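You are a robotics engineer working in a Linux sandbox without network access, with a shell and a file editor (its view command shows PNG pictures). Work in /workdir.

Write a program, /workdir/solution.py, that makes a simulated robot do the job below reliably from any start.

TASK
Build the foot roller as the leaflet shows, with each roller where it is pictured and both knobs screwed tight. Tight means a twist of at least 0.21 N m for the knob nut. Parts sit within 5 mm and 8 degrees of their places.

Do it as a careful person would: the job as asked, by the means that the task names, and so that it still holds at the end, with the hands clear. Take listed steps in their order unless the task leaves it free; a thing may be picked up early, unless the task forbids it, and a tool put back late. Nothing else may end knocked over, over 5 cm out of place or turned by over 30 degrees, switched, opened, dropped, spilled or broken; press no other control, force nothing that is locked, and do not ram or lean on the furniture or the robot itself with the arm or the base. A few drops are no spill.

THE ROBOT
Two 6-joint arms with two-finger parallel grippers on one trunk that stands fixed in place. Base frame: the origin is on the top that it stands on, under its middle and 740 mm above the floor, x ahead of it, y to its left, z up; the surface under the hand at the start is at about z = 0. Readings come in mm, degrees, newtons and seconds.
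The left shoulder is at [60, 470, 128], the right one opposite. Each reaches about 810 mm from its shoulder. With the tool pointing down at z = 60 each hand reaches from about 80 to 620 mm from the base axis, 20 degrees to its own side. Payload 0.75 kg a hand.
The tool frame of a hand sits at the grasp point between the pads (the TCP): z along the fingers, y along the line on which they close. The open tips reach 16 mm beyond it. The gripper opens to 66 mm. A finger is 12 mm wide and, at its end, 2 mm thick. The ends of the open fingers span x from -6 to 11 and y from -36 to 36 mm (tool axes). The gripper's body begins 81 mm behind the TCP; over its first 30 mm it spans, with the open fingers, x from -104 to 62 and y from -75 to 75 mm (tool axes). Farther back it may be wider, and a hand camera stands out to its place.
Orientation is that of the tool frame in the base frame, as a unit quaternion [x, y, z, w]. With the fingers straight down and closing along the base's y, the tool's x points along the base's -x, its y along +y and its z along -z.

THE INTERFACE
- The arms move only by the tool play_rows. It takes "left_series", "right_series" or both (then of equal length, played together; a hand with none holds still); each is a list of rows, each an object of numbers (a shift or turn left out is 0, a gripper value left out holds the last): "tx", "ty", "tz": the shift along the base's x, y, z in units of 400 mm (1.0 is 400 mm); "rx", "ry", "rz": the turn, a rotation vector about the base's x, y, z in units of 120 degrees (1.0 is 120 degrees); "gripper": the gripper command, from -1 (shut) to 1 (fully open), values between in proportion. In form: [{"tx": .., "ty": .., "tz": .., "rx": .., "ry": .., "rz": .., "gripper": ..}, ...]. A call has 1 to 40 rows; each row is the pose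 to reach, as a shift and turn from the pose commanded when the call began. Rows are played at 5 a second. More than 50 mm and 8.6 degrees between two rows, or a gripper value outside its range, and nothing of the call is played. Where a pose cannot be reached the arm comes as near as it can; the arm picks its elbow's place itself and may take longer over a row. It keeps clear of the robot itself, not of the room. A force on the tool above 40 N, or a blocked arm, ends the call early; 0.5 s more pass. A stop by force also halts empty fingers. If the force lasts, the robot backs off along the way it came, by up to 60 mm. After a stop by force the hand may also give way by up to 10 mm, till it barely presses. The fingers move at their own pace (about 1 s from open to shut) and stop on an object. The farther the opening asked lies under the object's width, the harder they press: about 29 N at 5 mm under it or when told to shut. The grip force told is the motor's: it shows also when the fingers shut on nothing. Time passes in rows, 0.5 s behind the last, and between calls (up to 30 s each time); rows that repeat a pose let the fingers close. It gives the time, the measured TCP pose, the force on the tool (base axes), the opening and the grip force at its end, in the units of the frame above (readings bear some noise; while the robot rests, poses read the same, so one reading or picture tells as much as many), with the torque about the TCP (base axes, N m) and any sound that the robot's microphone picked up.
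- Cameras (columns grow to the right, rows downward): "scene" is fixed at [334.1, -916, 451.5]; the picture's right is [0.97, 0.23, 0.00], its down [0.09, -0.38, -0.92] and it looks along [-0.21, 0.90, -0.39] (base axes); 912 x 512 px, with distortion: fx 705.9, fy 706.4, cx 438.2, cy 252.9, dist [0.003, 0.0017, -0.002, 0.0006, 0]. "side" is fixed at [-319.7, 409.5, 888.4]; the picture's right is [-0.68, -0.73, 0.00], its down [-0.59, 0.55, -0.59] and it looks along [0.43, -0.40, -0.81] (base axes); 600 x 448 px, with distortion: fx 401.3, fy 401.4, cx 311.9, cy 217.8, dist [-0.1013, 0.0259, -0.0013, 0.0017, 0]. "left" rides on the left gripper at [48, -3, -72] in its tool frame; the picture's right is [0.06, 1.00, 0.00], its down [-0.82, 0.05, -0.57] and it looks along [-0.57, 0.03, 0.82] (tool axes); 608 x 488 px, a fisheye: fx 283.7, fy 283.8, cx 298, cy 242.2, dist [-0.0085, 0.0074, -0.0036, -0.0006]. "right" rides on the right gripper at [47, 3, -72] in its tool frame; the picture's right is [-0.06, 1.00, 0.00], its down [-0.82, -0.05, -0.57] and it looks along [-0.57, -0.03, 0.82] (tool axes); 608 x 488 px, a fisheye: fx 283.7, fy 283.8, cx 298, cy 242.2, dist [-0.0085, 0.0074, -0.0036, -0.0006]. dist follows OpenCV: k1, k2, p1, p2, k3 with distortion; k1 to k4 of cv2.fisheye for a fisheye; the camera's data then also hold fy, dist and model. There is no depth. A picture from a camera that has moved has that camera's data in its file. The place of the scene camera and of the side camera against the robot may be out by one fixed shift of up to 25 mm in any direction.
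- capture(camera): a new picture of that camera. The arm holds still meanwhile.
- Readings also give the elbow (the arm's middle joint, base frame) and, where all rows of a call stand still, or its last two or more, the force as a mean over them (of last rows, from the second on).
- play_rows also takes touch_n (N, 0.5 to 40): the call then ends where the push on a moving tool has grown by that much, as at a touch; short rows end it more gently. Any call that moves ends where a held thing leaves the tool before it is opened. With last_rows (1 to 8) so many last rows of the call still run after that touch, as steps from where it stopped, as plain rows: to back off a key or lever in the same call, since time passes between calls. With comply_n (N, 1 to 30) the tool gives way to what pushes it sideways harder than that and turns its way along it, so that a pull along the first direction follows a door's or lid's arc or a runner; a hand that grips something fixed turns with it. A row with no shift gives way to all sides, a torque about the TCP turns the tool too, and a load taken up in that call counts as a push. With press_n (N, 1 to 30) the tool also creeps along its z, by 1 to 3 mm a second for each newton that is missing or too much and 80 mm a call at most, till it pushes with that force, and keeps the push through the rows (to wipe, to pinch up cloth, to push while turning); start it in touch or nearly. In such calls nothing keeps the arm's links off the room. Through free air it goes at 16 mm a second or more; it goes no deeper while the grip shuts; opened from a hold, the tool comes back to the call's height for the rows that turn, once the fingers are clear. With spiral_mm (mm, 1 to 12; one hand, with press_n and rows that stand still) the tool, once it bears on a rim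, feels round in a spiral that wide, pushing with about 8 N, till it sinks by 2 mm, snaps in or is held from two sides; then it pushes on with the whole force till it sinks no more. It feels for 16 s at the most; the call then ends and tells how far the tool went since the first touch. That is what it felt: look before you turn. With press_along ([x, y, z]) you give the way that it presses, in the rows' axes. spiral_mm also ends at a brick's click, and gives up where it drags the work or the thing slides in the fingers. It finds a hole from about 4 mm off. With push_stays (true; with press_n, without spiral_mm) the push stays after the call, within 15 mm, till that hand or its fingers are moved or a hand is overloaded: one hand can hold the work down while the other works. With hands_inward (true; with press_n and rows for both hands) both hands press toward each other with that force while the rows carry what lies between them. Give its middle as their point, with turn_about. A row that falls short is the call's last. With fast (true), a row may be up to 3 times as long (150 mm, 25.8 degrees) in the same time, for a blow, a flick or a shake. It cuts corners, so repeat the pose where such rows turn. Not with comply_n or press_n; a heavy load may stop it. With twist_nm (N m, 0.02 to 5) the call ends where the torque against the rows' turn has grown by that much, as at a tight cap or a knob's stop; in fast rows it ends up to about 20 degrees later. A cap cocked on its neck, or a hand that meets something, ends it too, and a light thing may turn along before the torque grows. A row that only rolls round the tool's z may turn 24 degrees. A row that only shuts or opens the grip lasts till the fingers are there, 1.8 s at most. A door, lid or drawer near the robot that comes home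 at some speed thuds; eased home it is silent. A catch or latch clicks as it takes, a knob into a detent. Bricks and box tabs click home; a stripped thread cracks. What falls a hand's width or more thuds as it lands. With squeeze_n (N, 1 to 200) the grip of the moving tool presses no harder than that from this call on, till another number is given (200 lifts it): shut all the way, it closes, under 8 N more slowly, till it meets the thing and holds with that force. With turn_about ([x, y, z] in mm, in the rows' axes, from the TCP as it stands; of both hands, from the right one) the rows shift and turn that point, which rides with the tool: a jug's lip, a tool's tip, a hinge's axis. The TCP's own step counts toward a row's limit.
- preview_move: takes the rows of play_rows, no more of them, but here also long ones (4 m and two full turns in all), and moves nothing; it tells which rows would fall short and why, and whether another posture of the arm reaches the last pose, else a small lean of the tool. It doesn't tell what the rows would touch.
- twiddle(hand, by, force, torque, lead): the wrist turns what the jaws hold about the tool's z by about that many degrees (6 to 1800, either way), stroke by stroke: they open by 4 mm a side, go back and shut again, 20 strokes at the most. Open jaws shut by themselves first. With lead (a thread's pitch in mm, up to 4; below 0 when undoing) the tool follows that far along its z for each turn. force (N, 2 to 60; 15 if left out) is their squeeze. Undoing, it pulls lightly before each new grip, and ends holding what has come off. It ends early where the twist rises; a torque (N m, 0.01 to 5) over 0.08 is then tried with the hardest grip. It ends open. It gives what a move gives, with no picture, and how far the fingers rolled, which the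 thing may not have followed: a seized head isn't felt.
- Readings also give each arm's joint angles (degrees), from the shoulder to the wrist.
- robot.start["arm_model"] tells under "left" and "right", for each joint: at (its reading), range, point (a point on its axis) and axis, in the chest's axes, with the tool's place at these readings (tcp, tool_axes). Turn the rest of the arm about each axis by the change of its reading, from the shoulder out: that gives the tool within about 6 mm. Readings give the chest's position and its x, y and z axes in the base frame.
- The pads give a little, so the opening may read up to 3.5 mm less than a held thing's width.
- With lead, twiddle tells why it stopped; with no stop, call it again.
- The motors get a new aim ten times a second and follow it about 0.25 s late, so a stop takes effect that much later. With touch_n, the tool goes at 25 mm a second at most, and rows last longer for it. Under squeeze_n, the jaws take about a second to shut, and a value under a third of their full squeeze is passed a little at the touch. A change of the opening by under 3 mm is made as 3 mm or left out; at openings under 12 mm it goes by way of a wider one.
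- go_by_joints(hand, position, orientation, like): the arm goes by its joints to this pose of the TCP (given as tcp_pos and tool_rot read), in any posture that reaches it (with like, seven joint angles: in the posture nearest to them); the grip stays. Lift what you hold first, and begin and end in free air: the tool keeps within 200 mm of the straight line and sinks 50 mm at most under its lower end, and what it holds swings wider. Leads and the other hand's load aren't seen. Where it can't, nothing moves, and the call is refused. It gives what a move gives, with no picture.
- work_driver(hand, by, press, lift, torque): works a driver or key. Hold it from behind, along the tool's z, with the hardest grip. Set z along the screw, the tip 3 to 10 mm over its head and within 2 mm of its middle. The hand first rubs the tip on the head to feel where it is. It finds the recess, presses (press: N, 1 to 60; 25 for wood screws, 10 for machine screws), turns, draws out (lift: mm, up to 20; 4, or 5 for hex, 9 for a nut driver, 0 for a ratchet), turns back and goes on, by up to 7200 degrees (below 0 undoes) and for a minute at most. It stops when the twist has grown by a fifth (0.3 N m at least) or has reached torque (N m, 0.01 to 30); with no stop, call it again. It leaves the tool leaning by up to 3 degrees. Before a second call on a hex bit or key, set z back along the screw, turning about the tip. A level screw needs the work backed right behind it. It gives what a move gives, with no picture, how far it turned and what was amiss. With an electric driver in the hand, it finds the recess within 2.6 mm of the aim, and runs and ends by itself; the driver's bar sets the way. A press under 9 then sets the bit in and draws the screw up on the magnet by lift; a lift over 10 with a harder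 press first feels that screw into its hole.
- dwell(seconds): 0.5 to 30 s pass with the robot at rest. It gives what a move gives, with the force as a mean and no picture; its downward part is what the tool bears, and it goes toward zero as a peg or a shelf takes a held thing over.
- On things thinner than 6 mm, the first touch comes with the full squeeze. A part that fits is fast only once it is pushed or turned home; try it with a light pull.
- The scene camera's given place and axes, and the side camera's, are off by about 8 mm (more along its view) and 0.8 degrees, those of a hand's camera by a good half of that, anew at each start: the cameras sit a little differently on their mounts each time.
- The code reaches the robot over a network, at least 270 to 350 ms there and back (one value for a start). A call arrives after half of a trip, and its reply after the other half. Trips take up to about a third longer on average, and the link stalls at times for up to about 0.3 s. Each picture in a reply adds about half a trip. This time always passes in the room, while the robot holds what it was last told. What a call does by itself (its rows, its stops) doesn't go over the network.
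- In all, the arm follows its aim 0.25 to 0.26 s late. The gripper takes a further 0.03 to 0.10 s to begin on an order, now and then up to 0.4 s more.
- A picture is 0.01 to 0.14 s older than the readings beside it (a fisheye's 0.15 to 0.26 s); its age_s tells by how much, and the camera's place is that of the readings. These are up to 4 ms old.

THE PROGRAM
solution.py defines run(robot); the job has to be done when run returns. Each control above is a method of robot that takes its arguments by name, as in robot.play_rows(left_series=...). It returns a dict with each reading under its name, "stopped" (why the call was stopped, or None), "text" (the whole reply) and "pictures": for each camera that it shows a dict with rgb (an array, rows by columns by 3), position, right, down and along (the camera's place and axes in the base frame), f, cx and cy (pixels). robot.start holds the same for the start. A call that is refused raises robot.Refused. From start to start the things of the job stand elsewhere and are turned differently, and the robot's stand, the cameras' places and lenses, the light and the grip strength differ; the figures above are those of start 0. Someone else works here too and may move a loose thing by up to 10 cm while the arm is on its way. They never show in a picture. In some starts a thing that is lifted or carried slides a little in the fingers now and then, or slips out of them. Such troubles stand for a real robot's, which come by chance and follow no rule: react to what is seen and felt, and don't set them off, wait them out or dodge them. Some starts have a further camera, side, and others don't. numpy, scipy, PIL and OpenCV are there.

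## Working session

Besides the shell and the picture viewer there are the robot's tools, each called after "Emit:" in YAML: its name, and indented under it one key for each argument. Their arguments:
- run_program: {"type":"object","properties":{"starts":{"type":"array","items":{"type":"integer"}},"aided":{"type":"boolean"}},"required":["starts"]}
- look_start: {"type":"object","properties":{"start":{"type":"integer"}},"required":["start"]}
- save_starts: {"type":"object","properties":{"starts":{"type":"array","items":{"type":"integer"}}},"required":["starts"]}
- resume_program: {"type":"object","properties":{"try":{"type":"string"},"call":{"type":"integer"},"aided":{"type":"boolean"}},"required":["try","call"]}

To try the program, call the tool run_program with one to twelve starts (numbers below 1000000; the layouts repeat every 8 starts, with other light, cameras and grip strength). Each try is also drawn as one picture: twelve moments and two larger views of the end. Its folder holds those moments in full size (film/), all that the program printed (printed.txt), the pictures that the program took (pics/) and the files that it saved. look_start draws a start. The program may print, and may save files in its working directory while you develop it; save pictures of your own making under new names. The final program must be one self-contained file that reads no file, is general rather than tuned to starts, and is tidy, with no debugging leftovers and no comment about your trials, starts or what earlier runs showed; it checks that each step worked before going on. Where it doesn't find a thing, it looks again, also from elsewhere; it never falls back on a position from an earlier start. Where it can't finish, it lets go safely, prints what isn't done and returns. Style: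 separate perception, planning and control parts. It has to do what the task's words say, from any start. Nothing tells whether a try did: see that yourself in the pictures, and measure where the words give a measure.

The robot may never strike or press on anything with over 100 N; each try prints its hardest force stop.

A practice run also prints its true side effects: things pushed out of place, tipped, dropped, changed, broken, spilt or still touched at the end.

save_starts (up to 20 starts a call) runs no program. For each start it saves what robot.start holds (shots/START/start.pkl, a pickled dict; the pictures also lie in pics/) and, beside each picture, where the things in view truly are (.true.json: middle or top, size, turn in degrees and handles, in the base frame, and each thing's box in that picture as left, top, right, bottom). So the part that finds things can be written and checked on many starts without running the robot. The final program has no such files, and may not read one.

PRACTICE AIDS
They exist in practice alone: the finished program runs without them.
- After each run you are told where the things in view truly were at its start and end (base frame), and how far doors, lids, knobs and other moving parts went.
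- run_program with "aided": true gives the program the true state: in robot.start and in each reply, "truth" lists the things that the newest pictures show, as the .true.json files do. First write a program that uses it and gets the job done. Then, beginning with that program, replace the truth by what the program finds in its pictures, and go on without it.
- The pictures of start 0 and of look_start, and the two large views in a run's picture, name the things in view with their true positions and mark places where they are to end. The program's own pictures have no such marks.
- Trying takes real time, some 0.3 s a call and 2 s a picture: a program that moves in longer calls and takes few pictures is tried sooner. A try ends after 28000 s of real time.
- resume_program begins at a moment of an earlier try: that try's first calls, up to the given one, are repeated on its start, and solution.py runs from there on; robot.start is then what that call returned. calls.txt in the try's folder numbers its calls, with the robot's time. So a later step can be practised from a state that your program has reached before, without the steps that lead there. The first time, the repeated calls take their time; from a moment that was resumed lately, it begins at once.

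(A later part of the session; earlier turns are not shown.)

```bash
cd /workdir; ls; ls src dev; wc -l src/*; cat src/p_job.py
```

```text
dev
pics
runs
shots
solution.py
src
src_016
src_017
src_018
start0
dev:
S.py
build.py
cast.py
cast2.py
colours.py
ed.py
err0.pkl
err4.pkl
evalall.py
evalfind.py
evalframe.py
evalheld.py
evalleaf.py
evalmoved.py
evalplan.py
evalrelay.py
evalseat.py
exp_guard.py
exp_head.py
fit0.py
fit1.py
fr0.py
fr1.py
fr2.py
guard.py
kin0.py
lib0.py
mont.py
plot.py
resume.py
scenes
sfm0.py
sum.sh
t_cal.py
t_intr.py
wrap.py
x_cheek.py
x_nut1.py
x_nut2.py

src:
a_geometry.py
b_parts.py
c_camera.py
d_calib.py
e_fit.py
f_find.py
g_scene.py
h_plan.py
i_choose.py
m_arm.py
p_job.py
   211 src/a_geometry.py
   176 src/b_parts.py
   108 src/c_camera.py
   129 src/d_calib.py
   195 src/e_fit.py
   135 src/f_find.py
   181 src/g_scene.py
   145 src/h_plan.py
   305 src/i_choose.py
   196 src/m_arm.py
   491 src/p_job.py
  2272 total
# ======================================================================================
# Control: handling the parts
# ======================================================================================

CLEAR_HEIGHT = 215.0


class Hands:
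    """Looks for parts, picks them up and puts them down, with one arm on the move at a time."""

    def __init__(self, robot):
        self.kinematics = [make_kinematics(robot.start, hand) for hand in HANDS]
        self.arm, self.other = (Arm(robot, kinematics) for kinematics in self.kinematics)
        self.scene = Scene()

    def room(self, without=None):
        arm = self.arm
        things = [thing for thing in self.scene.things if thing not in (without, arm.load)]
        return Room(arm.kinematics, things, arm.opening, arm.load and arm.load.kind, arm.grip)

    def go(self, pose):
        room = self.room()
        goal = room.joints(pose)
        if goal is None:
            raise Trouble("a pose is out of reach")
        self.arm.travel(room.route(self.arm.q, goal))

    def rise(self, height, step=20.0):
        """Go straight up, as far as reach allows."""
        arm, room = self.arm, self.room()
        for way in np.arange(height, 2, -8):
            q = arm.kinematics.joints(raised(arm.pose, way))
            if q is not None and room.span(q) < LONGEST_SPAN + 5 and np.all((JOINT_LOW < q) & (q < JOINT_HIGH - 2)):
                arm.move(raised(arm.pose, way), step, lead=1)
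                return

    def park(self):
        self.go(survey_pose(self.arm.kinematics, *AT_REST))

    def use(self, hand):
        """Change over to this hand; the other one gets out of the way unless it steadies the frame."""
        if self.arm.hand != hand:
            if not self.arm.steadying:
                self.park()
            self.arm, self.other = self.other, self.arm
            self.scene.things = self.scene.beside(self.arm.body) + [self.other.body]

    def withdraw(self):
        """Lift the hands clear of the work; one that carries nothing opens first."""
        for arm in [self.arm] + [self.other] * self.other.steadying:
            self.use(arm.hand)
            if arm.load is None and arm.squeezing:
                arm.relax()
                arm.set_opening(min(arm.opening + 18, FULL_OPENING))
            arm.steadying = False
            self.rise(min(CLEAR_HEIGHT - arm.pose[2, 3], 40), 8)
            self.rise(ABOVE_ALL - arm.load.heights.min() if arm.load else CLEAR_HEIGHT - arm.pose[2, 3])

    @contextmanager
    def trying(self, pose):
        """If what follows fails, planning will prefer other tool poses to this one."""
        try:
            yield
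        except Trouble:
            self.scene.mishaps.append(pose)
            raise

    def survey(self):
        """Picture the table from many sides, calibrate the arms from that and find the things."""
        arms, views = (self.arm, self.other), []
        calibration = Calibration({arm.hand: arm.kinematics for arm in arms})

        def visit(arm, *spot):
            arm.travel([arm.q, arm.kinematics.joints(survey_pose(arm.kinematics, *spot))])

        for arm in arms:
            arm.travel([arm.q, arm.q - (0, max(285 - arm.pose[2, 3], 5) / 7, 0, 0, 0, 0)])
            visit(arm, *AT_REST)
        for variation in ((0, 0, 0, 0, 0, 0), (-20, -8, 15, 25, 4, 0), (10, -15, 5, -25, 8, 0)):
            for arm in arms:
                tools, pictures = [], []
                for spot in SURVEY:
                    visit(arm, *np.add(spot, variation))
                    tools.append(stated_tool(arm.reply, arm.hand))
                    pictures.append(arm.picture())
                visit(arm, *AT_REST)
                if not any(variation):
                    arm.kinematics.fit_mount(tools, [stated_camera(picture) for picture in pictures])
                    arm.kinematics.camera_cast = colour_cast(pictures)
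                for picture in pictures:
                    views.append(View(picture, arm.kinematics, arm.opening))
                    calibration.add(views[-1])
            if calibration.solve():
                self.scene = Scene()
                self.scene.take_stock(views[-2 * len(SURVEY):])
                self.scene.things.append(self.other.body)
                if not self.scene.missing:
                    return
        if self.scene.missing[FRAME]:
            raise Trouble("the frame was not found")

    def search(self, near):
        """Look around a spot with the free hands, and on over the whole table while something is missing."""
        carrying = [arm.hand for arm in (self.arm, self.other) if arm.load]
        spots = [(kinematics.hand, number, survey_pose(kinematics, *spot)) for kinematics in self.kinematics
                 for number, spot in enumerate(SURVEY) if kinematics.hand not in carrying]
        spots.sort(key=lambda spot: norm(apply(spot[2], (-90, 0, 250)) - near * (1, 1, 0)))
        views = []
        for group in (spots[:5], spots[5:12], spots[12:]):
            for hand, _, pose in sorted(group, key=lambda spot: (spot[0] != self.arm.hand, spot[1])):
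                self.use(hand)
                if self.arm.opening < FULL_OPENING - 4:
                    self.arm.set_opening(FULL_OPENING)
                self.go(pose)
                views.append(self.arm.look())
            self.scene.review(views)
            if not self.scene.missing:
                break
        for hand in carrying:
            self.use(hand)

    def sight(self, thing, first):
        """Look at a thing that is to be gripped; it must still be about where it was."""
        scene, before, view = self.scene, thing.middle, self.arm.look()
        if first:
            scene.review([view])
        seen = thing in scene.things and scene.track(thing.carrier or thing, [view])
        if thing.carrier and thing.kind is not CHEEK:
            seen = scene.track_seated(thing, [view])
        if not seen:
            if not (thing.carrier and thing.kind is CHEEK):
                scene.things = scene.beside(thing)
            raise Trouble(f"the {thing.kind.name} is not where it was")
        if norm(thing.middle - before) > 10:
            raise Trouble(f"the {thing.kind.name} has been moved")

    def close_on(self, grasp):
        """Bring the fingers around a thing, looking at it on the way, and shut them."""
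        self.use(grasp.hand)
        arm, thing = self.arm, grasp.thing
        thing.pose = grasp.pose @ grasp.grip
        with self.trying(grasp.pose):
            arm.set_opening(grasp.opening)
            self.go(self.room(thing).highest(grasp.entry @ grasp.pose, max(200 - grasp.pose[2, 3], 80)))
            self.sight(thing, first=True)
            over = thing.crown + 30 - grasp.pose[2, 3] + NUT.height * (thing.kind is CHEEK)
            arm.move(grasp.entry @ raised(thing.pose @ inv(grasp.grip), over), rest=2)
            self.sight(thing, first=False)
            pose = thing.pose @ inv(grasp.grip)
            arm.settle(grasp.entry @ raised(pose, over), across=1.6, height=5, tilt=1.2, spin=1.5, tries=3)
            arm.move(grasp.entry @ raised(pose, 1.5), 9, lead=1)
            if grasp.entry[:3, 3].any():
                arm.move(pose, 4, lead=1)
            arm.settle(pose, across=1.1, height=1.8 if thing.upright else 1.0, tilt=1.2, spin=1.5, tries=4)
            miss = apply(inv(arm.pose), pose[:3, 3])
            if norm(miss) < 7 + 0.4 * norm(grasp.entry[:3, 3]):
                arm.set_opening(0)
            if not arm.squeezing or abs(arm.opening - thing.kind.width) > 4.5:
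                arm.set_opening(grasp.opening)
                raise Trouble(f"the {thing.kind.name} was not gripped")
        return shift(miss[0], 0, miss[2]) @ grasp.grip

    def pick(self, grasp):
        grip = self.close_on(grasp)
        arm, thing = self.arm, grasp.thing
        arm.load, arm.grip, thing.carrier = thing, grip, arm.body
        arm.move(grasp.entry @ raised(arm.pose, 32), 6, lead=1)
        self.rise((ABOVE_ALL if thing.upright else 70) - thing.heights.min())
        self.check_grip(arm.look())

    def check_grip(self, view):
        self.scene.track_held(self.arm.load, view)
        self.arm.grip = inv(view.tool) @ self.arm.load.pose

    def release(self, margin=10.0):
        """Let go of the held part and lift the fingers off it."""
        arm, thing = self.arm, self.arm.load
        arm.relax()
        arm.load = thing.carrier = None
        arm.set_opening(thing.kind.width + margin)
        self.rise(max(thing.crown + 22 - arm.pose[2, 3], 15), 8)

    def put_down(self, goal):
        """Set the held part on a free spot of the table."""
        arm, thing = self.arm, self.arm.load
        choice = choose_put_down(arm.kinematics, self.scene, thing, arm.grip, goal)
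        if choice.cost == np.inf:
            raise Trouble(f"there is no room to put the {thing.kind.name} down")
        spot = choice.pose @ inv(set_down_pose(thing.kind, arm.grip))
        self.scene.mishaps.append(choice.pose)
        self.go(raised(choice.pose, 45))
        self.check_grip(arm.look())
        pose = spot @ set_down_pose(thing.kind, arm.grip)
        arm.move(raised(pose, 9), 9)
        arm.settle(raised(pose, 7), across=4, height=3, tilt=0.5, tries=4)
        arm.move(raised(pose, -0.5), 1.5, lead=1, touching=True)
        self.release(18)
        thing.pose = shift(*(thing.core - Thing(thing.kind, pose @ arm.grip).core)[:2], 0) @ pose @ arm.grip

    def relay(self, parts, goal):
        """Set one of these parts down anew, handier for its goal; False if none can be taken."""
        grasp = choose_relay(self.kinematics, self.scene, parts, goal)
        if grasp.cost < np.inf:
            self.pick(grasp)
            self.put_down(goal)
        return grasp.cost < np.inf


# ======================================================================================
# Control: the assembly
# ======================================================================================

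ATTEMPTS = 8
NUDGES = ((0, 0), (0, 0), (0, 2.5), (0, -2.5), (2.5, 0), (-2.5, 0))
MOST_STROKES = 30
FRAME_WEIGHT = 7.5  # N as read; no single part pulls the hand down as much
TIGHT = 0.5  # N m as read; the joint's friction leaves about twice the 0.21 that is asked for


class Builder(Hands):
    """Fills the leaflet's places one by one."""

    def __init__(self, robot):
        super().__init__(robot)
        self.places = leaflet_places()

    def axle_of(self, place):
        return next(p.part for p in self.places if p.kind is AXLE and p.foot[:2] == place.foot[:2])

    def level(self, part):
        """Height of a part's foot over the frame's."""
        return part.foot[2] - self.scene.frame.foot[2]

    def spot(self, place):
        return place.pose(self.scene.frame, 0)[:3, 3]

    def target(self, place, spin, height, nudge=(0, 0)):
        """The tool's pose that has the held part in line with its place, at this height."""
        pose = place.pose(self.scene.frame, height, spin)
        if place.kind in ROLLERS:
            axle = self.axle_of(place)
            pose[:3, 3] = axle.foot + axle.axis * (height - SOCKET_FLOOR)
        return shift(*nudge, 0) @ pose @ inv(self.arm.grip)

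    def measure_frame(self, view):
        """Measure the held part and the frame; True if the frame is about where it was."""
        frame, before = self.scene.frame, self.scene.frame.pose
        if self.arm.load:
            self.check_grip(view)
        seen = self.scene.track(frame, [view]) or self.scene.relocate(frame, [view])
        change = difference(before, frame.pose)
        if self.arm.load and self.arm.load.kind is CHEEK and norm(change) < 5:
            self.scene.move(frame, moved(before, change / 4))  # the cheek hides most of the frame
        return seen and norm(change) < 10

    def study(self, place, grasp):
        """Measure the frame with the hand that is to bring a part, while its camera has a free view."""
        self.use(grasp.hand)
        self.arm.set_opening(grasp.opening)
        pose = choose_delivery(self.arm.kinematics, self.scene, place, grasp.grip).pose
        with self.trying(pose):
            self.go(hover_pose(self.room(), pose, place.kind))
            if not self.measure_frame(self.arm.look()):
                raise Trouble("the frame is not where it was")

    def fetch(self, place):
        """Pick up a part for this place, first standing it up or passing it on if need be."""
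        for _ in range(5):
            grasp = choose_fetch(self.kinematics, self.scene, place)
            if grasp.cost < np.inf:
                if place.kind is CHEEK:
                    self.study(place, grasp)
                self.pick(grasp)
                return
            parts, goal = self.scene.unused(place.kind), self.spot(place)
            if not (self.relay(parts, goal) or self.relay(self.scene.crowding(parts), goal)):
                break
        raise Trouble(f"no {place.kind.name} can be fetched")

    def approach(self, place):
        """Carry the held part to where the camera sees its place, and measure both."""
        arm, scene = self.arm, self.scene
        for _ in range(3):
            delivery = choose_delivery(arm.kinematics, scene, place, arm.grip, arm.load)
            if delivery.cost == np.inf:
                raise Trouble(f"the place of the {place.name} cannot be reached with this grip")
            room = self.room()
            hover = hover_pose(room, delivery.pose, place.kind)
            with self.trying(delivery.pose):
                if place.kind is AXLE and norm(difference(arm.pose, hover) * (1, 1, 0, 1, 1, 1)) > 15:
                    self.go(room.highest(hover, 115))
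                    if not self.measure_frame(arm.look()):
                        continue
                    hover = hover_pose(room, self.target(place, delivery.spin, BOARD_TOP), AXLE)
                    arm.move(hover, 18, rest=2)
                else:
                    self.go(hover)
            view = arm.look()
            if not self.measure_frame(view):
                scene.mishaps.append(delivery.pose)
                continue
            if place.kind in ROLLERS:
                scene.track_seated(self.axle_of(place), [view])
            if norm(difference(self.target(place, delivery.spin, HANDLING[place.kind].mouth), delivery.pose)) < 9:
                return delivery
        raise Trouble("the frame was not seen clearly")

    def line_up(self, place, spin, nudge):
        """Bring the held part just over the mouth of its place."""
        arm, height = self.arm, HANDLING[place.kind].mouth + 7
        if place.kind is not AXLE:
            arm.move(self.target(place, spin, max(self.level(arm.load) - 15, height + 5), nudge), 15)
        for _ in range(4):
            goal = self.target(place, spin, height, nudge)
            if norm(difference(arm.pose, goal)) > 4:
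                arm.move(goal, 8)
            arm.settle(goal, arm.grip[:3, 3], height=2, spin=0.35 if place.kind is CHEEK else 3)
            if arm.pushing:
                self.rise(15, 6)
            self.check_grip(arm.look())
            miss = (self.target(place, spin, height, nudge) @ arm.grip)[:3, 3] - arm.load.foot
            if norm(miss[:2]) < 1.3 and abs(miss[2]) < 4:
                return

    def enter(self, place, spin, depth, nudge):
        """Lower the held part so far past the mouth; True if it went in."""
        arm, mouth = self.arm, HANDLING[place.kind].mouth
        if place.kind is CHEEK:
            arm.move(self.target(place, spin, mouth + 2, nudge), 3, lead=1, touching=True)
            arm.wiggle(self.target(place, spin, mouth - 9, nudge))
        arm.move(self.target(place, spin, mouth - depth, nudge), 3, lead=1, touching=True)
        if place.kind is not CHEEK:
            return self.level(arm.load) < mouth - 0.45 * depth
        # Pushed on with only one stud in its hole, the cheek would wedge.
        self.check_grip(arm.look())
        holes = apply(inv(self.scene.frame.pose) @ arm.load.pose, [(*at, 0) for at in STUDS])
        return holes[:, 2].max() < mouth - 3

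    def back_out(self, place):
        """Lift the held part off its place; if the frame comes along, set it down again."""
        arm = self.arm
        arm.relax()
        low = arm.pose
        self.rise(HANDLING[place.kind].mouth + 25 - self.level(arm.load), 6)
        if arm.force[2] < -FRAME_WEIGHT:
            arm.move(low, 3, touching=True)
            self.scene.things.remove(arm.load)
            self.release()
            raise Trouble(f"the {place.name} is wedged")

    def insert(self, place):
        """Bring the held part down into or onto its place; it is still held afterward."""
        arm, mouth = self.arm, HANDLING[place.kind].mouth
        for nudge in NUDGES:
            delivery = self.approach(place)
            self.line_up(place, delivery.spin, nudge)
            depth = min(mouth - delivery.height + 0.5, 13)
            if self.enter(place, delivery.spin, depth, nudge):
                if self.level(arm.load) > delivery.height + 1.5:
                    arm.move(self.target(place, delivery.spin, delivery.height, nudge), 6, touching=True)
                self.check_grip(arm.look())
                if place.kind is CHEEK and self.level(arm.load) > delivery.height + 4:
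                    arm.wiggle(self.target(place, delivery.spin, delivery.height - 2, nudge))
                if self.level(arm.load) < mouth - 0.5 * depth and angle_between(arm.load.axis, UP) < 5:
                    return
            self.back_out(place)
        self.scene.mishaps.append(delivery.pose)
        raise Trouble(f"the {place.name} does not go into place")

    def inspect(self, place):
        """Look whether a part sits at this place: from where the hand is, then from either side."""
        scene = self.scene
        for pose in itertools.chain([None], side_views(self.room(), scene.frame, place)):
            if pose is not None:
                self.go(pose)
            view = self.arm.look()
            place.part = scene.find_on(scene.frame, place.kind, place.foot, [view])
            self.measure_frame(view)
            if place.part:
                return

    def bring(self, place):
        """Fetch a part, set it at its place and see that it sits there."""
        if self.arm.load is None:
            for nut in hemmed_in(self.kinematics, self.scene, self.places) if place.kind is not NUT else ():
                self.relay([nut], nut.foot)
            self.fetch(place)
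        self.insert(place)
        self.scene.things.remove(self.arm.load)
        self.release()
        self.rise(CLEAR_HEIGHT - 10 - self.arm.pose[2, 3])
        self.inspect(place)
        if place.part is None:
            raise Trouble(f"the {place.name} is not seen at its place")

    def tighten(self, place):
        """Screw a nut down with one hand while the other keeps the frame from turning."""
        nut = place.part
        steady, grasp = choose_tightening(self.kinematics, self.scene, place)
        if grasp.cost == np.inf:
            raise Trouble(f"the {place.name} cannot be reached for turning")
        nut.pose = grasp.pose @ grasp.grip
        self.close_on(steady)
        self.arm.steadying = True
        self.close_on(replace(grasp, pose=nut.pose @ inv(grasp.grip)))
        with self.trying(grasp.pose):
            self.turn_home(nut.pose @ inv(grasp.grip), grasp.opening)
        self.arm.relax()
        self.arm.set_opening(grasp.opening)
        self.rise(25, 8)
        seen = self.scene.track_seated(nut, [self.arm.look()])
        self.withdraw()
        if not seen or self.level(nut) > CHEEK_TOP + 3.5:
            raise Trouble(f"the {place.name} is not seen to sit on the cheek")

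    def turn_home(self, start, opening):
        """Turn the gripped nut stroke by stroke, and by small steps once it bears, till it is tight."""
        arm, home = self.arm, self.arm.q[5]
        lowest = self.scene.frame.foot[2] + CHEEK_TOP + HANDLING[NUT].hold + 1
        for stroke in range(MOST_STROKES):
            if stroke % 6 == 0 and start[2, 3] > lowest + 2:
                arm.move(raised(arm.pose, -1.0), 1, lead=1, touching=True)
            arm.roll(home + STROKE, 15, twist_nm=0.12)
            while arm.q[5] < home + STROKE - 6 and arm.twist < TIGHT:
                arm.roll(max(arm.aim[5], arm.q[5]) + 4, 2)
            if abs(arm.opening - NUT.width) > 4.5:
                raise Trouble("the knob nut is no longer between the fingers")
            if arm.twist >= TIGHT:
                return
            arm.set_opening(opening)
            arm.roll(home, 22)
            goal = raised(start, max(-stroke / 3, lowest - start[2, 3]))
            arm.settle(goal, across=1.8, height=2.5, tilt=1.5, tries=2)
            arm.set_opening(0)
        raise Trouble("the knob nut does not come tight")

    def recover(self, place, attempt):
        """Get clear, and look how things stand before the next attempt."""
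        near = self.arm.pose[:3, 3]
        for arm in (self.arm, self.other):
            self.scene.things = [t for t in self.scene.things if t.carrier is not arm.body or t is arm.load]
        if place.part not in self.scene.things:
            place.part = None
        self.withdraw()
        if not place.part and self.scene.missing[place.kind] and norm((near - self.spot(place))[:2]) < 50:
            self.inspect(place)
        self.search(near)
        if self.arm.load and attempt % 2 == 0:
            self.put_down(self.spot(place))

    def complete(self, place):
        for attempt in range(ATTEMPTS):
            try:
                if attempt:
                    self.recover(place, attempt)
                if place.part is None:
                    self.bring(place)
                if place.kind is NUT:
                    self.tighten(place)
                place.done = True
                return
            except Trouble as trouble:
                print(f"{place.name}: {trouble}")

    def build(self):
        self.survey()
        for place in self.places:
            self.complete(place)
            if not place.done and place.kind is not NUT:
                return

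    def finish(self):
        """Put down what is still held and take the hands away."""
        for arm in (self.arm, self.other):
            if arm is self.arm or arm.load:
                self.use(arm.hand)
                self.withdraw()
                if self.arm.load:
                    self.put_down(self.arm.pose[:3, 3])
        self.park()


def run(robot):
    builder = Builder(robot)
    for step in (builder.build, builder.finish):
        try:
            step()
        except Trouble as trouble:
            print(f"Stopped: {trouble}")
    undone = [place.name for place in builder.places if not place.done]
    print("Not done: " + ", ".join(undone) if undone else "The foot roller is built and both knobs are tight.")
```

```bash
cd /workdir; cat src/m_arm.py; cat src/g_scene.py; cat dev/wrap.py; cat dev/build.py; cat dev/sum.sh; cat dev/resume.py
```

```text
# ======================================================================================
# Control: one arm
# ======================================================================================


class Arm:
    """Moves a hand to true poses, allowing for the joints' sag and friction."""

    def __init__(self, robot, kinematics):
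        self.robot, self.hand, self.kinematics = robot, kinematics.hand, kinematics
        self.body = Thing(GRIPPER, np.eye(4), kinematics)
        self.load = self.grip = None
        self.squeezing = self.steadying = False
        self.take_readings(robot.start)
        self.forget_aim()

    def take_readings(self, reply):
        self.reply = reply
        self.q = self.kinematics.read_joints(stated_tool(reply, self.hand))
        self.opening = reply[self.hand + "_opening"]
        self.force = np.array(reply.get(self.hand + "_mean force", reply[self.hand + "_force"]))
        self.twist = -self.pose[:3, 2] @ reply[self.hand + "_torque"]
        self._carry()

    def _carry(self):
        self.body.pose = self.pose
        if self.load is not None:
            self.load.pose = self.pose @ self.grip

    def forget_aim(self):
        self.aim = self.q - self._sag_and_friction(self.q)[0]

    @property
    def pose(self):
        return self.kinematics.tool(self.q)

    @property
    def pushing(self):
        return norm(self.force) > 11

    @property
    def leaning(self):
        return "leant on" in self.reply.get("text", "")

    @staticmethod
    def _sag_and_friction(q):
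        """How far each joint hangs from its aim, and how far friction lets it trail either way."""
        slope = np.radians(q[1] + q[2] - 90)
        load = (0.64 * np.sin(np.radians(q[1] + 11.3)) + 0.39 * np.cos(slope)
                + 0.07 * np.cos(slope + np.radians(q[4])))
        return (np.array([0, 0.17 + 1.77 * load, 0.27, 0, 0.08, 0]),
                np.array([0.17, 0.54 + 0.8 * abs(load), 0.36, 0.15, 0.2, 0.18]))

    def play(self, aims, opening=None, **options):
        start = self.kinematics.read_tool(self.aim)
        rows = []
        for aim in aims:
            step = difference(start, self.kinematics.read_tool(aim)) / np.repeat([400, 120], 3)
            rows.append(dict(zip(("tx", "ty", "tz", "rx", "ry", "rz"), map(float, step))))
            if opening is not None:
                rows[-1]["gripper"] = float(np.clip(2 * opening / FULL_OPENING - 1, -1, 1))
        was_leaning = self.leaning
        try:
            self.take_readings(self.robot.play_rows(**{self.hand + "_series": rows}, **options))
        except self.robot.Refused as refusal:
            raise Trouble(f"a move was refused: {refusal}") from refusal
        self.aim = np.array(aims[-1])
        if self.reply["stopped"]:
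            self.forget_aim()
        if self.load is not None and self.opening < self.load.kind.width - 7:
            name, self.load = self.load.kind.name, None
            raise Trouble(f"the {name} slipped out of the fingers")
        if self.leaning and not was_leaning:
            raise Trouble(f"the {self.hand} arm has touched something")

    def follow(self, path, lead=0, rest=1, touching=False):
        """Play joint angles, one set a row.  In free air, learn from where the joints come to rest."""
        sag, friction = self._sag_and_friction(self.q)
        before = last = self.q
        slack = (self.aim - self.q + sag) / friction
        aims = []
        for q in path:
            slack = np.clip(slack + (q - last) / 0.03, -1, 1)
            if not aims:
                aims += [last - sag + friction * slack * 0.9] * lead
            sag, friction = self._sag_and_friction(q)
            aims.append(q - sag + friction * slack)
            last = q
        aims = self._within_row_limits(aims + aims[-1:] * rest)
        for k in range(0, len(aims), 40):
            self.play(aims[k:k + 40])
            if self.reply["stopped"]:
                reason = self.reply["stopped"]
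                self.play([self.aim] * 3)
                raise Trouble(f"the {self.hand} arm was stopped: {reason}")
        if not touching and not self.pushing:
            sag, friction = self._sag_and_friction(self.q)
            slid = (np.abs(self.q - before) > 0.12) & (np.abs(slack) == 1)
            self.aim += 0.7 * slid * (self.q - last)
            self.aim = np.clip(self.aim, self.q - sag - friction - 0.2, self.q - sag + friction + 0.2)

    def _within_row_limits(self, aims):
        rows = []
        for a, b in zip([self.aim] + aims, aims):
            way = difference(self.kinematics.read_tool(a), self.kinematics.read_tool(b))
            rows += list(np.linspace(a, b, int(max(norm(way[:3]) / 46, norm(way[3:]) / 8)) + 2)[1:])
        return rows

    @staticmethod
    def _eased(length):
        """Shares of a way that is so many full steps long, easing in and out."""
        count = int(np.ceil(1.4 * max(length, 1)))
        shares = np.arange(1, count + 1) / count
        return shares - 0.4 * np.sin(2 * np.pi * shares) / (2 * np.pi)

    def _trace(self, ways, **options):
        """Follow these shifts and turns from the present pose, one a row."""
        path = [self.kinematics.joints(moved(self.pose, way)) for way in ways]
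        if any(q is None for q in path):
            raise Trouble("the way is out of reach")
        self.follow(path, **options)

    def move(self, goal, step=25.0, **options):
        """Go along a straight line, by at most one step a row."""
        way = difference(self.pose, goal)
        self._trace(way * self._eased(max(norm(way[:3]) / step, norm(way[3:]) / 5.0))[:, None], **options)

    def wiggle(self, goal, width=2.0):
        """Sink slowly to the goal while circling and twisting, so that chamfers slide into each other."""
        shares = np.linspace(0, 1, 37)[1:, None]
        angles = 9 * np.pi * shares
        sway = np.c_[np.cos(angles), np.sin(angles), np.zeros((len(shares), 3)), 0.45 * np.sin(0.6 * angles)]
        sway *= width * np.minimum(6 * np.minimum(shares, 1 - shares), 1)
        self._trace(difference(self.pose, goal) * shares + sway, touching=True)

    def travel(self, route):
        """Go through these postures, joint by joint in proportion."""
        fine = np.concatenate([np.linspace(a, b, 25) for a, b in zip(route, route[1:])])
        poses = [self.kinematics.read_tool(q) for q in fine]
        ways = np.array([difference(a, b) for a, b in zip(poses, poses[1:])])
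        run = np.r_[0, np.cumsum(np.maximum(norm(ways[:, :3], axis=1) / 32, norm(ways[:, 3:], axis=1) / 6))]
        stops = self._eased(run[-1]) * run[-1]
        self.follow(np.array([np.interp(stops, run, joint) for joint in fine.T]).T, rest=2)

    def settle(self, goal, point=(0, 0, 0), across=0.7, height=1.5, tilt=0.9, spin=3.0, tries=6):
        """Bring a point of the tool to where the goal pose has it, moving as few joints as will do."""
        limits = np.array([across, across, height, tilt, tilt, spin])
        for attempt in range(tries + 1):
            spot = apply(self.pose, point)
            miss = np.r_[apply(goal, point) - spot, difference(self.pose, goal)[3:]] / limits
            if max(norm(miss[:2]), abs(miss[2]), norm(miss[3:5]), abs(miss[5])) < 1:
                return True
            if attempt == tries or self.pushing or (attempt and "out of reach" in self.reply["text"]):
                return False
            self.follow([self.q + self._best_step(self.kinematics.jacobian(self.q, spot) / limits[:, None], miss)])

    @staticmethod
    def _best_step(slopes, miss):
        """Joints stick and slip, so each either stays or makes a step that is worth its scatter."""
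        best, best_cost = np.zeros(6), np.inf
        for chosen in itertools.product((False, True), repeat=6):
            if any(chosen):
                part = slopes[:, chosen]
                step = np.linalg.lstsq(part, miss, rcond=None)[0]
                step = np.sign(step) * np.clip(np.abs(step), 0.2, 3.0)
                cost = np.sum((part @ step - miss) ** 2) + np.sum((0.1 * part) ** 2)
                if cost < best_cost:
                    best, best_cost = np.zeros(6), cost
                    best[list(chosen)] = step
        return best

    def relax(self):
        """Stop pressing on what the hand touches."""
        self.follow([self.q], touching=True)

    def roll(self, angle, step, **options):
        """Turn the last joint alone to this angle."""
        count = int(abs(angle - self.aim[5]) / step) + 1
        self.play(np.linspace(self.aim, np.r_[self.aim[:5], angle], count + 1)[1:], **options)
        if self.reply["stopped"] and not options:
            raise Trouble(f"the {self.hand} wrist was stopped: {self.reply['stopped']}")

    def set_opening(self, opening):
        self.squeezing = opening == 0
        self.play([self.aim] * 2, opening)

    def picture(self):
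        return self.robot.capture(camera=self.hand)["pictures"][self.hand]

    def look(self):
        view = View(self.picture(), self.kinematics, self.opening)
        self.q = view.q
        self._carry()
        return view


# ======================================================================================
# Perception: keeping track of the things
# ======================================================================================


class Scene:
    """What is known of the things on the table, on the frame and in the hand."""

    def __init__(self):
        self.things = []
        self.laid_out = []  # where the kit stood at first: there is table between these spots
        self.mishaps = []   # tool poses at which a step has failed

    def all_of(self, kind):
        return [thing for thing in self.things if thing.kind is kind]

    def beside(self, thing):
        return [other for other in self.things if other is not thing]

    def unused(self, kind):
        return [thing for thing in self.all_of(kind) if thing.carrier is not self.frame]

    def crowding(self, parts):
        """The small loose things that stand close to any of these parts."""
        return [thing for thing in self.things if thing.kind in (*ROLLERS, NUT) and not thing.carrier
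                and thing not in parts and any(norm(thing.middle - part.middle) < 100 for part in parts)]

    @property
    def frame(self):
        return self.all_of(FRAME)[0]

    @property
    def missing(self):
        return Counter(KIT) - Counter(thing.kind for thing in self.things)

    def move(self, thing, pose):
        change = pose @ inv(thing.pose)
        for other in self.things:
            if thing in (other, other.carrier):
                other.pose = change @ other.pose

    def take_stock(self, views):
        """Find what is missing; after the first time, also what has fallen over."""
        overhead, first = Overhead(views), not self.things
        if first:
            self.things += overhead.find({LEAFLET: 1}, self.things)
        self.things += overhead.find(self.missing & Counter([FRAME]), self.things)
        self.things += overhead.find(self.missing - Counter({FRAME: 1, AXLE: 3}), self.things, not first)
        for rack, at in itertools.product(self.all_of(RACK), RACK_SOCKETS):
            if self.missing[AXLE]:
                self.find_on(rack, AXLE, (*at, SOCKET_FLOOR), views)
        self.things += overhead.find(self.missing & Counter({AXLE: 3}), self.things, not first)
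        if first:
            self.laid_out = [thing.foot[:2] for thing in self.things if thing.kind in KIT]

    def find_on(self, stand, kind, foot, views):
        """Take note of a part at this place on the frame or the rack, if a new one is seen there."""
        thing = Thing(kind, stand.pose @ shift(*foot), stand)
        if any(norm(other.foot - thing.foot) < 15 for other in self.all_of(kind)):
            return None
        if not self.track_seated(thing, best_views(views, thing.top, 5), 0.44 if kind is AXLE else 0.34):
            return None
        self.things.append(thing)
        return thing

    def review(self, views):
        """Strike off the loose things whose places are seen to be empty, and find what is missing."""
        for thing in list(self.things):
            near = [v for v in best_views(views, thing.middle, 5) if norm(v.eye - thing.foot) < 1.6 * v.eye[2]]
            if thing.carrier or thing.kind not in KIT or not near:
                continue
            if thing.kind in STANDS:
                result = self.fit_whole(thing, near, (2, 2, 0.5, 0, 0, 1))
                if result.count > 80 and result.support < WELL_SEEN - 0.04:
                    self.relocate(thing, views)
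            elif colour_share(thing, near, self.things) < 0.45 and not self.track(thing, near):
                self.things.remove(thing)
        if self.missing:
            self.take_stock(views)

    def fit_whole(self, stand, views, spread, start=None):
        """Fit a stand together with what it carries, beginning at its known pose or at another."""
        pieces, others = list(stand.kind.pieces), []
        for thing in self.beside(stand):
            if thing.carrier is stand and thing.kind is not NUT:
                x, y, z = apply(inv(stand.pose), thing.top) - (0, 0, thing.kind.height)
                pieces += [replace(piece, centre=(x, y), low=piece.low + z, high=piece.high + z,
                                   rough=piece.rough + 0.4) for piece in thing.kind.pieces]
            else:
                others.append(thing)
        whole = Thing(replace(stand.kind, pieces=tuple(pieces)), stand.pose if start is None else start)
        return fit(whole, views, spread, others)

    def fit_stand(self, stand, views):
        """Fit the frame or the rack.  Long edges and evenly spaced holes also fit a lengthwise shift."""
        covered = any(other.carrier is stand and other.kind in ROLLERS for other in self.things)
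        spread = (2.5, 2.5, 0.0 if covered else 0.5, 0, 0, 1.5)
        near = self.fit_whole(stand, views, spread)
        rivals = [self.fit_whole(stand, views, spread, near.pose @ shift(way, 0, 0))
                  for way in np.arange(-52, 53, 13)]
        rival = max(rivals, key=lambda result: result.evidence)
        if rival.evidence > near.evidence + 5 and rival.support > near.support + 0.03:
            return self.fit_whole(stand, views, spread, rival.pose)
        return near

    def track(self, thing, views):
        """Measure a thing on the table anew, near its known place; False if it is not seen there."""
        if thing.kind in STANDS:
            result = self.fit_stand(thing, views)
            seen = result.count >= 20 and result.support > WELL_SEEN - 0.04 * (result.count > 150)
        else:
            size = norm(thing.kind.pieces[0].points, axis=1).max()
            spin = 0.0 if thing.kind in ROUND and thing.upright else np.degrees(2.5 / size)
            result = fit(thing, views, (2.5, 2.5, 0.5, 0, 0, spin), self.things)
            seen = self._borne_out(thing, result, views, WELL_SEEN)
        if seen:
            self.move(thing, result.pose)
        return seen

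    def _borne_out(self, thing, result, views, support):
        share = colour_share(replace(thing, pose=result.pose), views, self.beside(thing))
        return result.count >= 15 and result.support > support and (result.evidence > 20 or not share < 0.2)

    def relocate(self, stand, views):
        """Find the frame or the rack again after it was moved, with all that it carries."""
        known = [thing for thing in self.things if stand not in (thing, thing.carrier)]
        start, best = stand.pose, Fit(stand.pose, WELL_SEEN)
        guesses = Overhead(views).guesses(stand.kind, resting(stand.kind), 6, known, (stand.foot, 160))
        for pose in [start] + [raised(guess, start[2, 3]) for guess in guesses]:
            self.move(stand, pose if pose[:3, 0] @ start[:3, 0] > 0 else pose @ turn(2, 180))
            near = best_views(views, stand.foot, 6) or views
            for play in (8, 4):
                self.move(stand, self.fit_whole(stand, near, (play, play, 0, 0, 0, play / 2)).pose)
            result = self.fit_stand(stand, near)
            if result.count > 80 and result.support > best.support:
                best = result
        self.move(stand, best.pose)
        return best.count > 0

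    def track_seated(self, thing, views, support=0.34):
        """See whether a part sits on its stand; measure how an axle leans and how a nut stands."""
        others = self.beside(thing)
        if thing.kind is AXLE:
            pivot = thing.foot + thing.axis * 8
            upright = standing(*pivot[:2], heading(thing.pose[:3, 0]), pivot[2] - 8)
            result = fit(replace(thing, pose=upright), views, (0.2, 0.2, 0.2, 1.2, 1.2, 0), others, shift(*pivot))
        elif thing.kind is NUT:
            result = max((fit(replace(thing, pose=raised(thing.pose, -drop) @ turn(2, spin)), views,
                              (2, 2, 2, 0, 0, 8), others) for spin in (0, 20, -20) for drop in (0, 5)),
                         key=lambda rival: rival.evidence)
        else:
            play = 2.0 if thing.kind is CHEEK else 0.8
            result = fit(thing, views, (play, play, 0.8, 0, 0, play / 2), others)
        seen = self._borne_out(thing, result, views, support)
        if seen and thing.kind in (AXLE, NUT):
            thing.pose = result.pose
        return seen

    def track_held(self, thing, view):
        """Measure how a thing sits in the fingers; it may have slid down or swung between them."""
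        pivot = standing(*view.tool[:2, 3], heading(view.tool[:3, 1]) - 90, view.tool[2, 3])
        others = self.beside(thing)

        def attempt(pose):
            return fit(replace(thing, pose=pose), [view], (1.2, 0.7, 2.5, 0.7, 1.5, 0.7), others, pivot)

        best = attempt(thing.pose)
        slides = min(thing.crown - pivot[2, 3], 25) + np.arange(-min(thing.kind.height, 35), 15, 7)
        for swings in ((0,), (-10, 10), (-20, 20, -35, 35)):
            tries = [attempt(pivot @ turn(1, angle) @ shift(0, 0, -slide) @ inv(pivot) @ thing.pose)
                     for slide in slides for angle in swings]
            rival = attempt(max(tries + [best], key=lambda result: result.evidence).pose)
            if rival.evidence > best.evidence + 2:
                best = rival
            if best.support > 0.55:
                break
        if best.support > 0.42:
            thing.pose = best.pose
        return best.support > 0.42


import pickle,time,functools,traceback
np.set_printoptions(precision=1,suppress=True,linewidth=200,floatmode='fixed')
OUT=open('out.txt','w'); G={'n':0,'t':0,'truth':None,'B':None}; FITS=[]; STATES={}; MOVES=[]
def say(*a): print(f"#{G['n']} {G['t']:.0f}s",*a,file=OUT,flush=True)
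class Proxy:
    def __init__(s,r): s.r=r; s.start=r.start; s.Refused=r.Refused
    def __getattr__(s,k):
        f=getattr(s.r,k)
        def g(**a):
            G['B'] and hasattr(G['B'],'places') and _state(G['B']); G['n']+=1; x=f(**a); G['t']=x.get('time_s',G['t']); G['truth']=x.get('truth') or G['truth']
            extra=[l for l in x['text'].split('\n') if l and not l.startswith(('time_s','left_','right_','chest','left joints','right joints'))]
            if k!='capture' and (extra or x.get('stopped')): say('   ',k,'|'.join(extra)[:400])
            return x
        return g
def vec(p): return np.r_[p[:3,3],heading(p[:3,0]),angle_between(p[:3,2],UP)]
def terr(t):
    c=[x for x in G['truth'] or [] if x['name'].endswith(t.kind.name)]
    if not c: return ''
    x=min(c,key=lambda x:norm(x['centre']-t.middle)); return f"err{t.middle-x['centre']} ttilt {x['tilt']} tyaw {x['yaw']:.0f}"
def hook(cls,name,after=None,before=None):
    f=getattr(cls,name)
    @functools.wraps(f)
    def g(s,*a,**k):
        b=before(s,*a,**k) if before else None
        r=f(s,*a,**k)
        if after: after(s,r,b,*a,**k)
        return r
    setattr(cls,name,g)
_fit=fit
def fit(*a,**k):
    r=_fit(*a,**k); G['fit']=r; G.setdefault('fits',[]).append(r); return r
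def dump(sc): return [(t.kind.name,t.pose,t.carrier.kind.name if isinstance(t.carrier,Thing) else None) for t in sc.things]
def rec(tag):
    def before(s,t,vs,*a,**k): G['fits']=[]; return t.pose,dump(s)
    def after(s,r,b,t,vs,*a,**k):
        vs=vs if isinstance(vs,list) else [vs]; f=next((x for x in G['fits'] if np.allclose(x.pose,t.pose)),max(G['fits'],key=lambda x:x.support,default=Fit(t.pose)))
        FITS.append(dict(tag=tag,n=G['n'],kind=t.kind.name,before=b[0],scene=b[1],pose=t.pose,views=[(getattr(v,'n',None),v.hand,v.opening) for v in vs],ok=r,support=f.support,truth=G['truth']))
        say('  ',tag,t.kind.name,'ok' if r else 'FAIL',f'{f.support:.2f}/{f.count}',vec(t.pose),'d',difference(b[0],f.pose)[:3],terr(t))
    return dict(before=before,after=after)
for n in('track','track_seated','track_held','relocate'): hook(Scene,n,**rec(n))
hook(Scene,'review',before=lambda s,v:list(s.things),after=lambda s,r,b,v:[say('  LOSE',t.kind.name,vec(t.pose)) for t in b if t not in s.things])
hook(Scene,'take_stock',before=lambda s,*a,**k:len(s.things),after=lambda s,r,b,*a,**k:say('  STOCK',[(t.kind.name,vec(t.pose),terr(t)) for t in s.things[b:]] if b else len(s.things),'missing',[k.name for k in +s.missing]))
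def _look(s,v,b): v.n=G['n']; G.setdefault('views',{})[v.n]=(v.hand,v.opening)
hook(Arm,'look',after=_look)
def _settle(s,r,b,goal,point=(0,0,0),**k):
    if G['n']>b or not r: say('   settle',r,G['n']-b,apply(goal,point)-apply(s.pose,point),difference(s.pose,goal)[3:],'F',s.force)
hook(Arm,'settle',before=lambda s,*a,**k:G['n'],after=_settle)
def _move(s,r,b,goal,*a,**k):
    if k.get('touching') or s.pushing: say('   move miss',difference(goal,s.pose),'F',s.force,'foot',s.load.foot if s.load else '', 'PUSH' if s.pushing and not k.get('touching') else '')
hook(Arm,'move',after=_move)
hook(Arm,'play',before=lambda s,*a,**k:(s.q.copy(),s.aim.copy()),after=lambda s,r,b,aims,*a,**k:MOVES.append((G['n'],s.hand,b[0],b[1],np.array(aims),s.q.copy(),s.force,s.load.kind.name if s.load else None,s.opening,G['t'])))
hook(Arm,'set_opening',after=lambda s,r,b,o,**k:o==0 and not G.get('turning') and say('   grip',s.opening,s.reply[s.hand+'_finger_force']))
hook(Arm,'roll',after=lambda s,r,b,a,st,**k:st<20 and say(f'   roll q6 {s.q[5]:.1f} aim {s.aim[5]:.1f} twist {s.twist:.2f} open {s.opening} F',s.force,s.pose[:3,3]))
hook(Builder,'turn_home',before=lambda s,*a:G.__setitem__('turning',1),after=lambda s,*a:(G.__setitem__('turning',0),say(f' TIGHT {s.arm.twist:.2f}')))
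hook(Hands,'close_on',before=lambda s,g,*a,**k:say(' close_on',g.thing.kind.name,g.hand,vec(g.pose),f'cost {g.cost:.1f}'))
hook(Hands,'put_down',before=lambda s,g:say(' PUT_DOWN'))
hook(Hands,'search',before=lambda s,g:say(' SEARCH',g))
hook(Builder,'line_up',before=lambda s,p,sp,n:say(' line_up',sp,n))
hook(Builder,'complete',before=lambda s,p:say('FILL',p.name))
def _state(s):
    STATES[G['n']]=dict(things=dump(s.scene),done=[p.done for p in s.places],hand=s.arm.hand,arms={a.hand:dict(aim=a.aim.copy(),grip=a.grip,squeezing=a.squeezing,steadying=a.steadying) for a in (s.arm,s.other)},load=[a.hand for a in (s.arm,s.other) if a.load],extra=dict(laid_out=s.scene.laid_out,mishaps=list(s.scene.mishaps)))
_ti=Trouble.__init__
def _t(s,*a): say('TROUBLE',*a); _ti(s,*a)
Trouble.__init__=_t
hook(Builder,'__init__',before=lambda s,r:G.__setitem__('B',s))
_run=run
def run(robot):
    try: _run(Proxy(robot)); say('END',sum(p.done for p in G['B'].places),'cpu',round(time.process_time()))
    except SystemExit: pass
    except BaseException: say('CRASH',traceback.format_exc()); raise
    finally:
        K={k.hand:k for k in G['B'].kinematics}; _state(G['B'])
        pickle.dump(dict(err={h:K[h].errors for h in HANDS},mount={h:K[h].mount for h in HANDS},bias={h:K[h].camera_bias for h in HANDS},cast={h:K[h].camera_cast for h in HANDS},sh={h:K[h].shoulder for h in HANDS},fits=FITS,states=STATES,moves=MOVES,views=G.get('views')),open('cal.pkl','wb'))
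import glob,sys,os
def source(extra=None,upto='z'):
    s=''.join(open(f).read() for f in sorted(glob.glob('/workdir/src/*.py')) if os.path.basename(f)[0]<=upto)
    return s+('\n\n'+open(extra).read() if extra else '')
if __name__=='__main__':
    s=source(*sys.argv[1:]).rstrip()+'\n'; compile(s,'s','exec'); open('/workdir/solution.py','w').write(s)
for r in /workdir/runs/$1*; do echo "== $(basename $r)"; grep -h "TROUBLE\|CRASH\|Error\|END\|TIGHT\|LOSE\|heard\|FAIL\|PUT_DOWN\|PUSH\|leant\|out of reach\|STOCK \[(" $r/out.txt | cut -c1-${2:-170} | head -${3:-14}; done
"""python3 resume.py RUN CALL [extra.py ...] : builds a solution.py that goes on from that state"""
import sys,pickle,base64,build
run,call=sys.argv[1],int(sys.argv[2])
c=pickle.load(open(f'/workdir/runs/{run}/cal.pkl','rb'))
blob=base64.b64encode(pickle.dumps(dict({k:c[k] for k in('err','mount','bias','sh')},cast=c.get('cast'),state=c['states'][call],n=call))).decode()
s=build.source('wrap.py')+f"\nRES=pickle.loads(__import__('base64').b64decode('{blob}'))\n"+'''
KINDS={k.name:k for k in (*KIT,LEAFLET,GRIPPER)}
def make_kinematics(start,h):
    k=Kinematics(h,RES['sh'][h]); k.mount=RES['mount'][h]; k.camera_bias=RES['bias'][h]; k.set_errors(RES['err'][h]); k.camera_cast=RES['cast'][h] if RES['cast'] else np.zeros(3); return k
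def _restore(s):
    st=RES['state']; D=[d for d in st['things'] if d[0]!='gripper']; T=[Thing(KINDS[k],p) for k,p,_ in D]
    if s.arm.hand!=st['hand']: s.arm,s.other=s.other,s.arm
    for a in (s.arm,s.other): vars(a).update(st['arms'][a.hand])
    s.scene.things=T+[s.other.body]; vars(s.scene).update(st['extra'])
    for t,(_,_,c) in zip(T,D):
        t.carrier=next((x for x in T if x.kind.name==c),None)
        if c=='gripper':
            a=next((a for a in (s.arm,s.other) if a.hand in st['load']),None)
            if a: a.load,t.carrier=t,a.body
            else: s.scene.things.remove(t)
    for p,d in zip(s.places,st['done']):
        p.done=d
        p.part=next((t for t in T if t.kind is p.kind and t.carrier is s.scene.frame and norm(t.foot-p.pose(s.scene.frame,p.foot[2])[:3,3])<12),None)
Builder.survey=_restore
_c=Builder.complete
Builder.complete=lambda s,p:None if p.done else _c(s,p)
_P=Proxy.__init__
def _p(s,r):
    _P(s,r); G['n']=RES['n']; s.start=s.dwell(seconds=0.5)
Proxy.__init__=_p
'''+''.join('\n'+open(f).read() for f in sys.argv[3:])
compile(s,'s','exec'); open('/workdir/solution.py','w').write(s)
```

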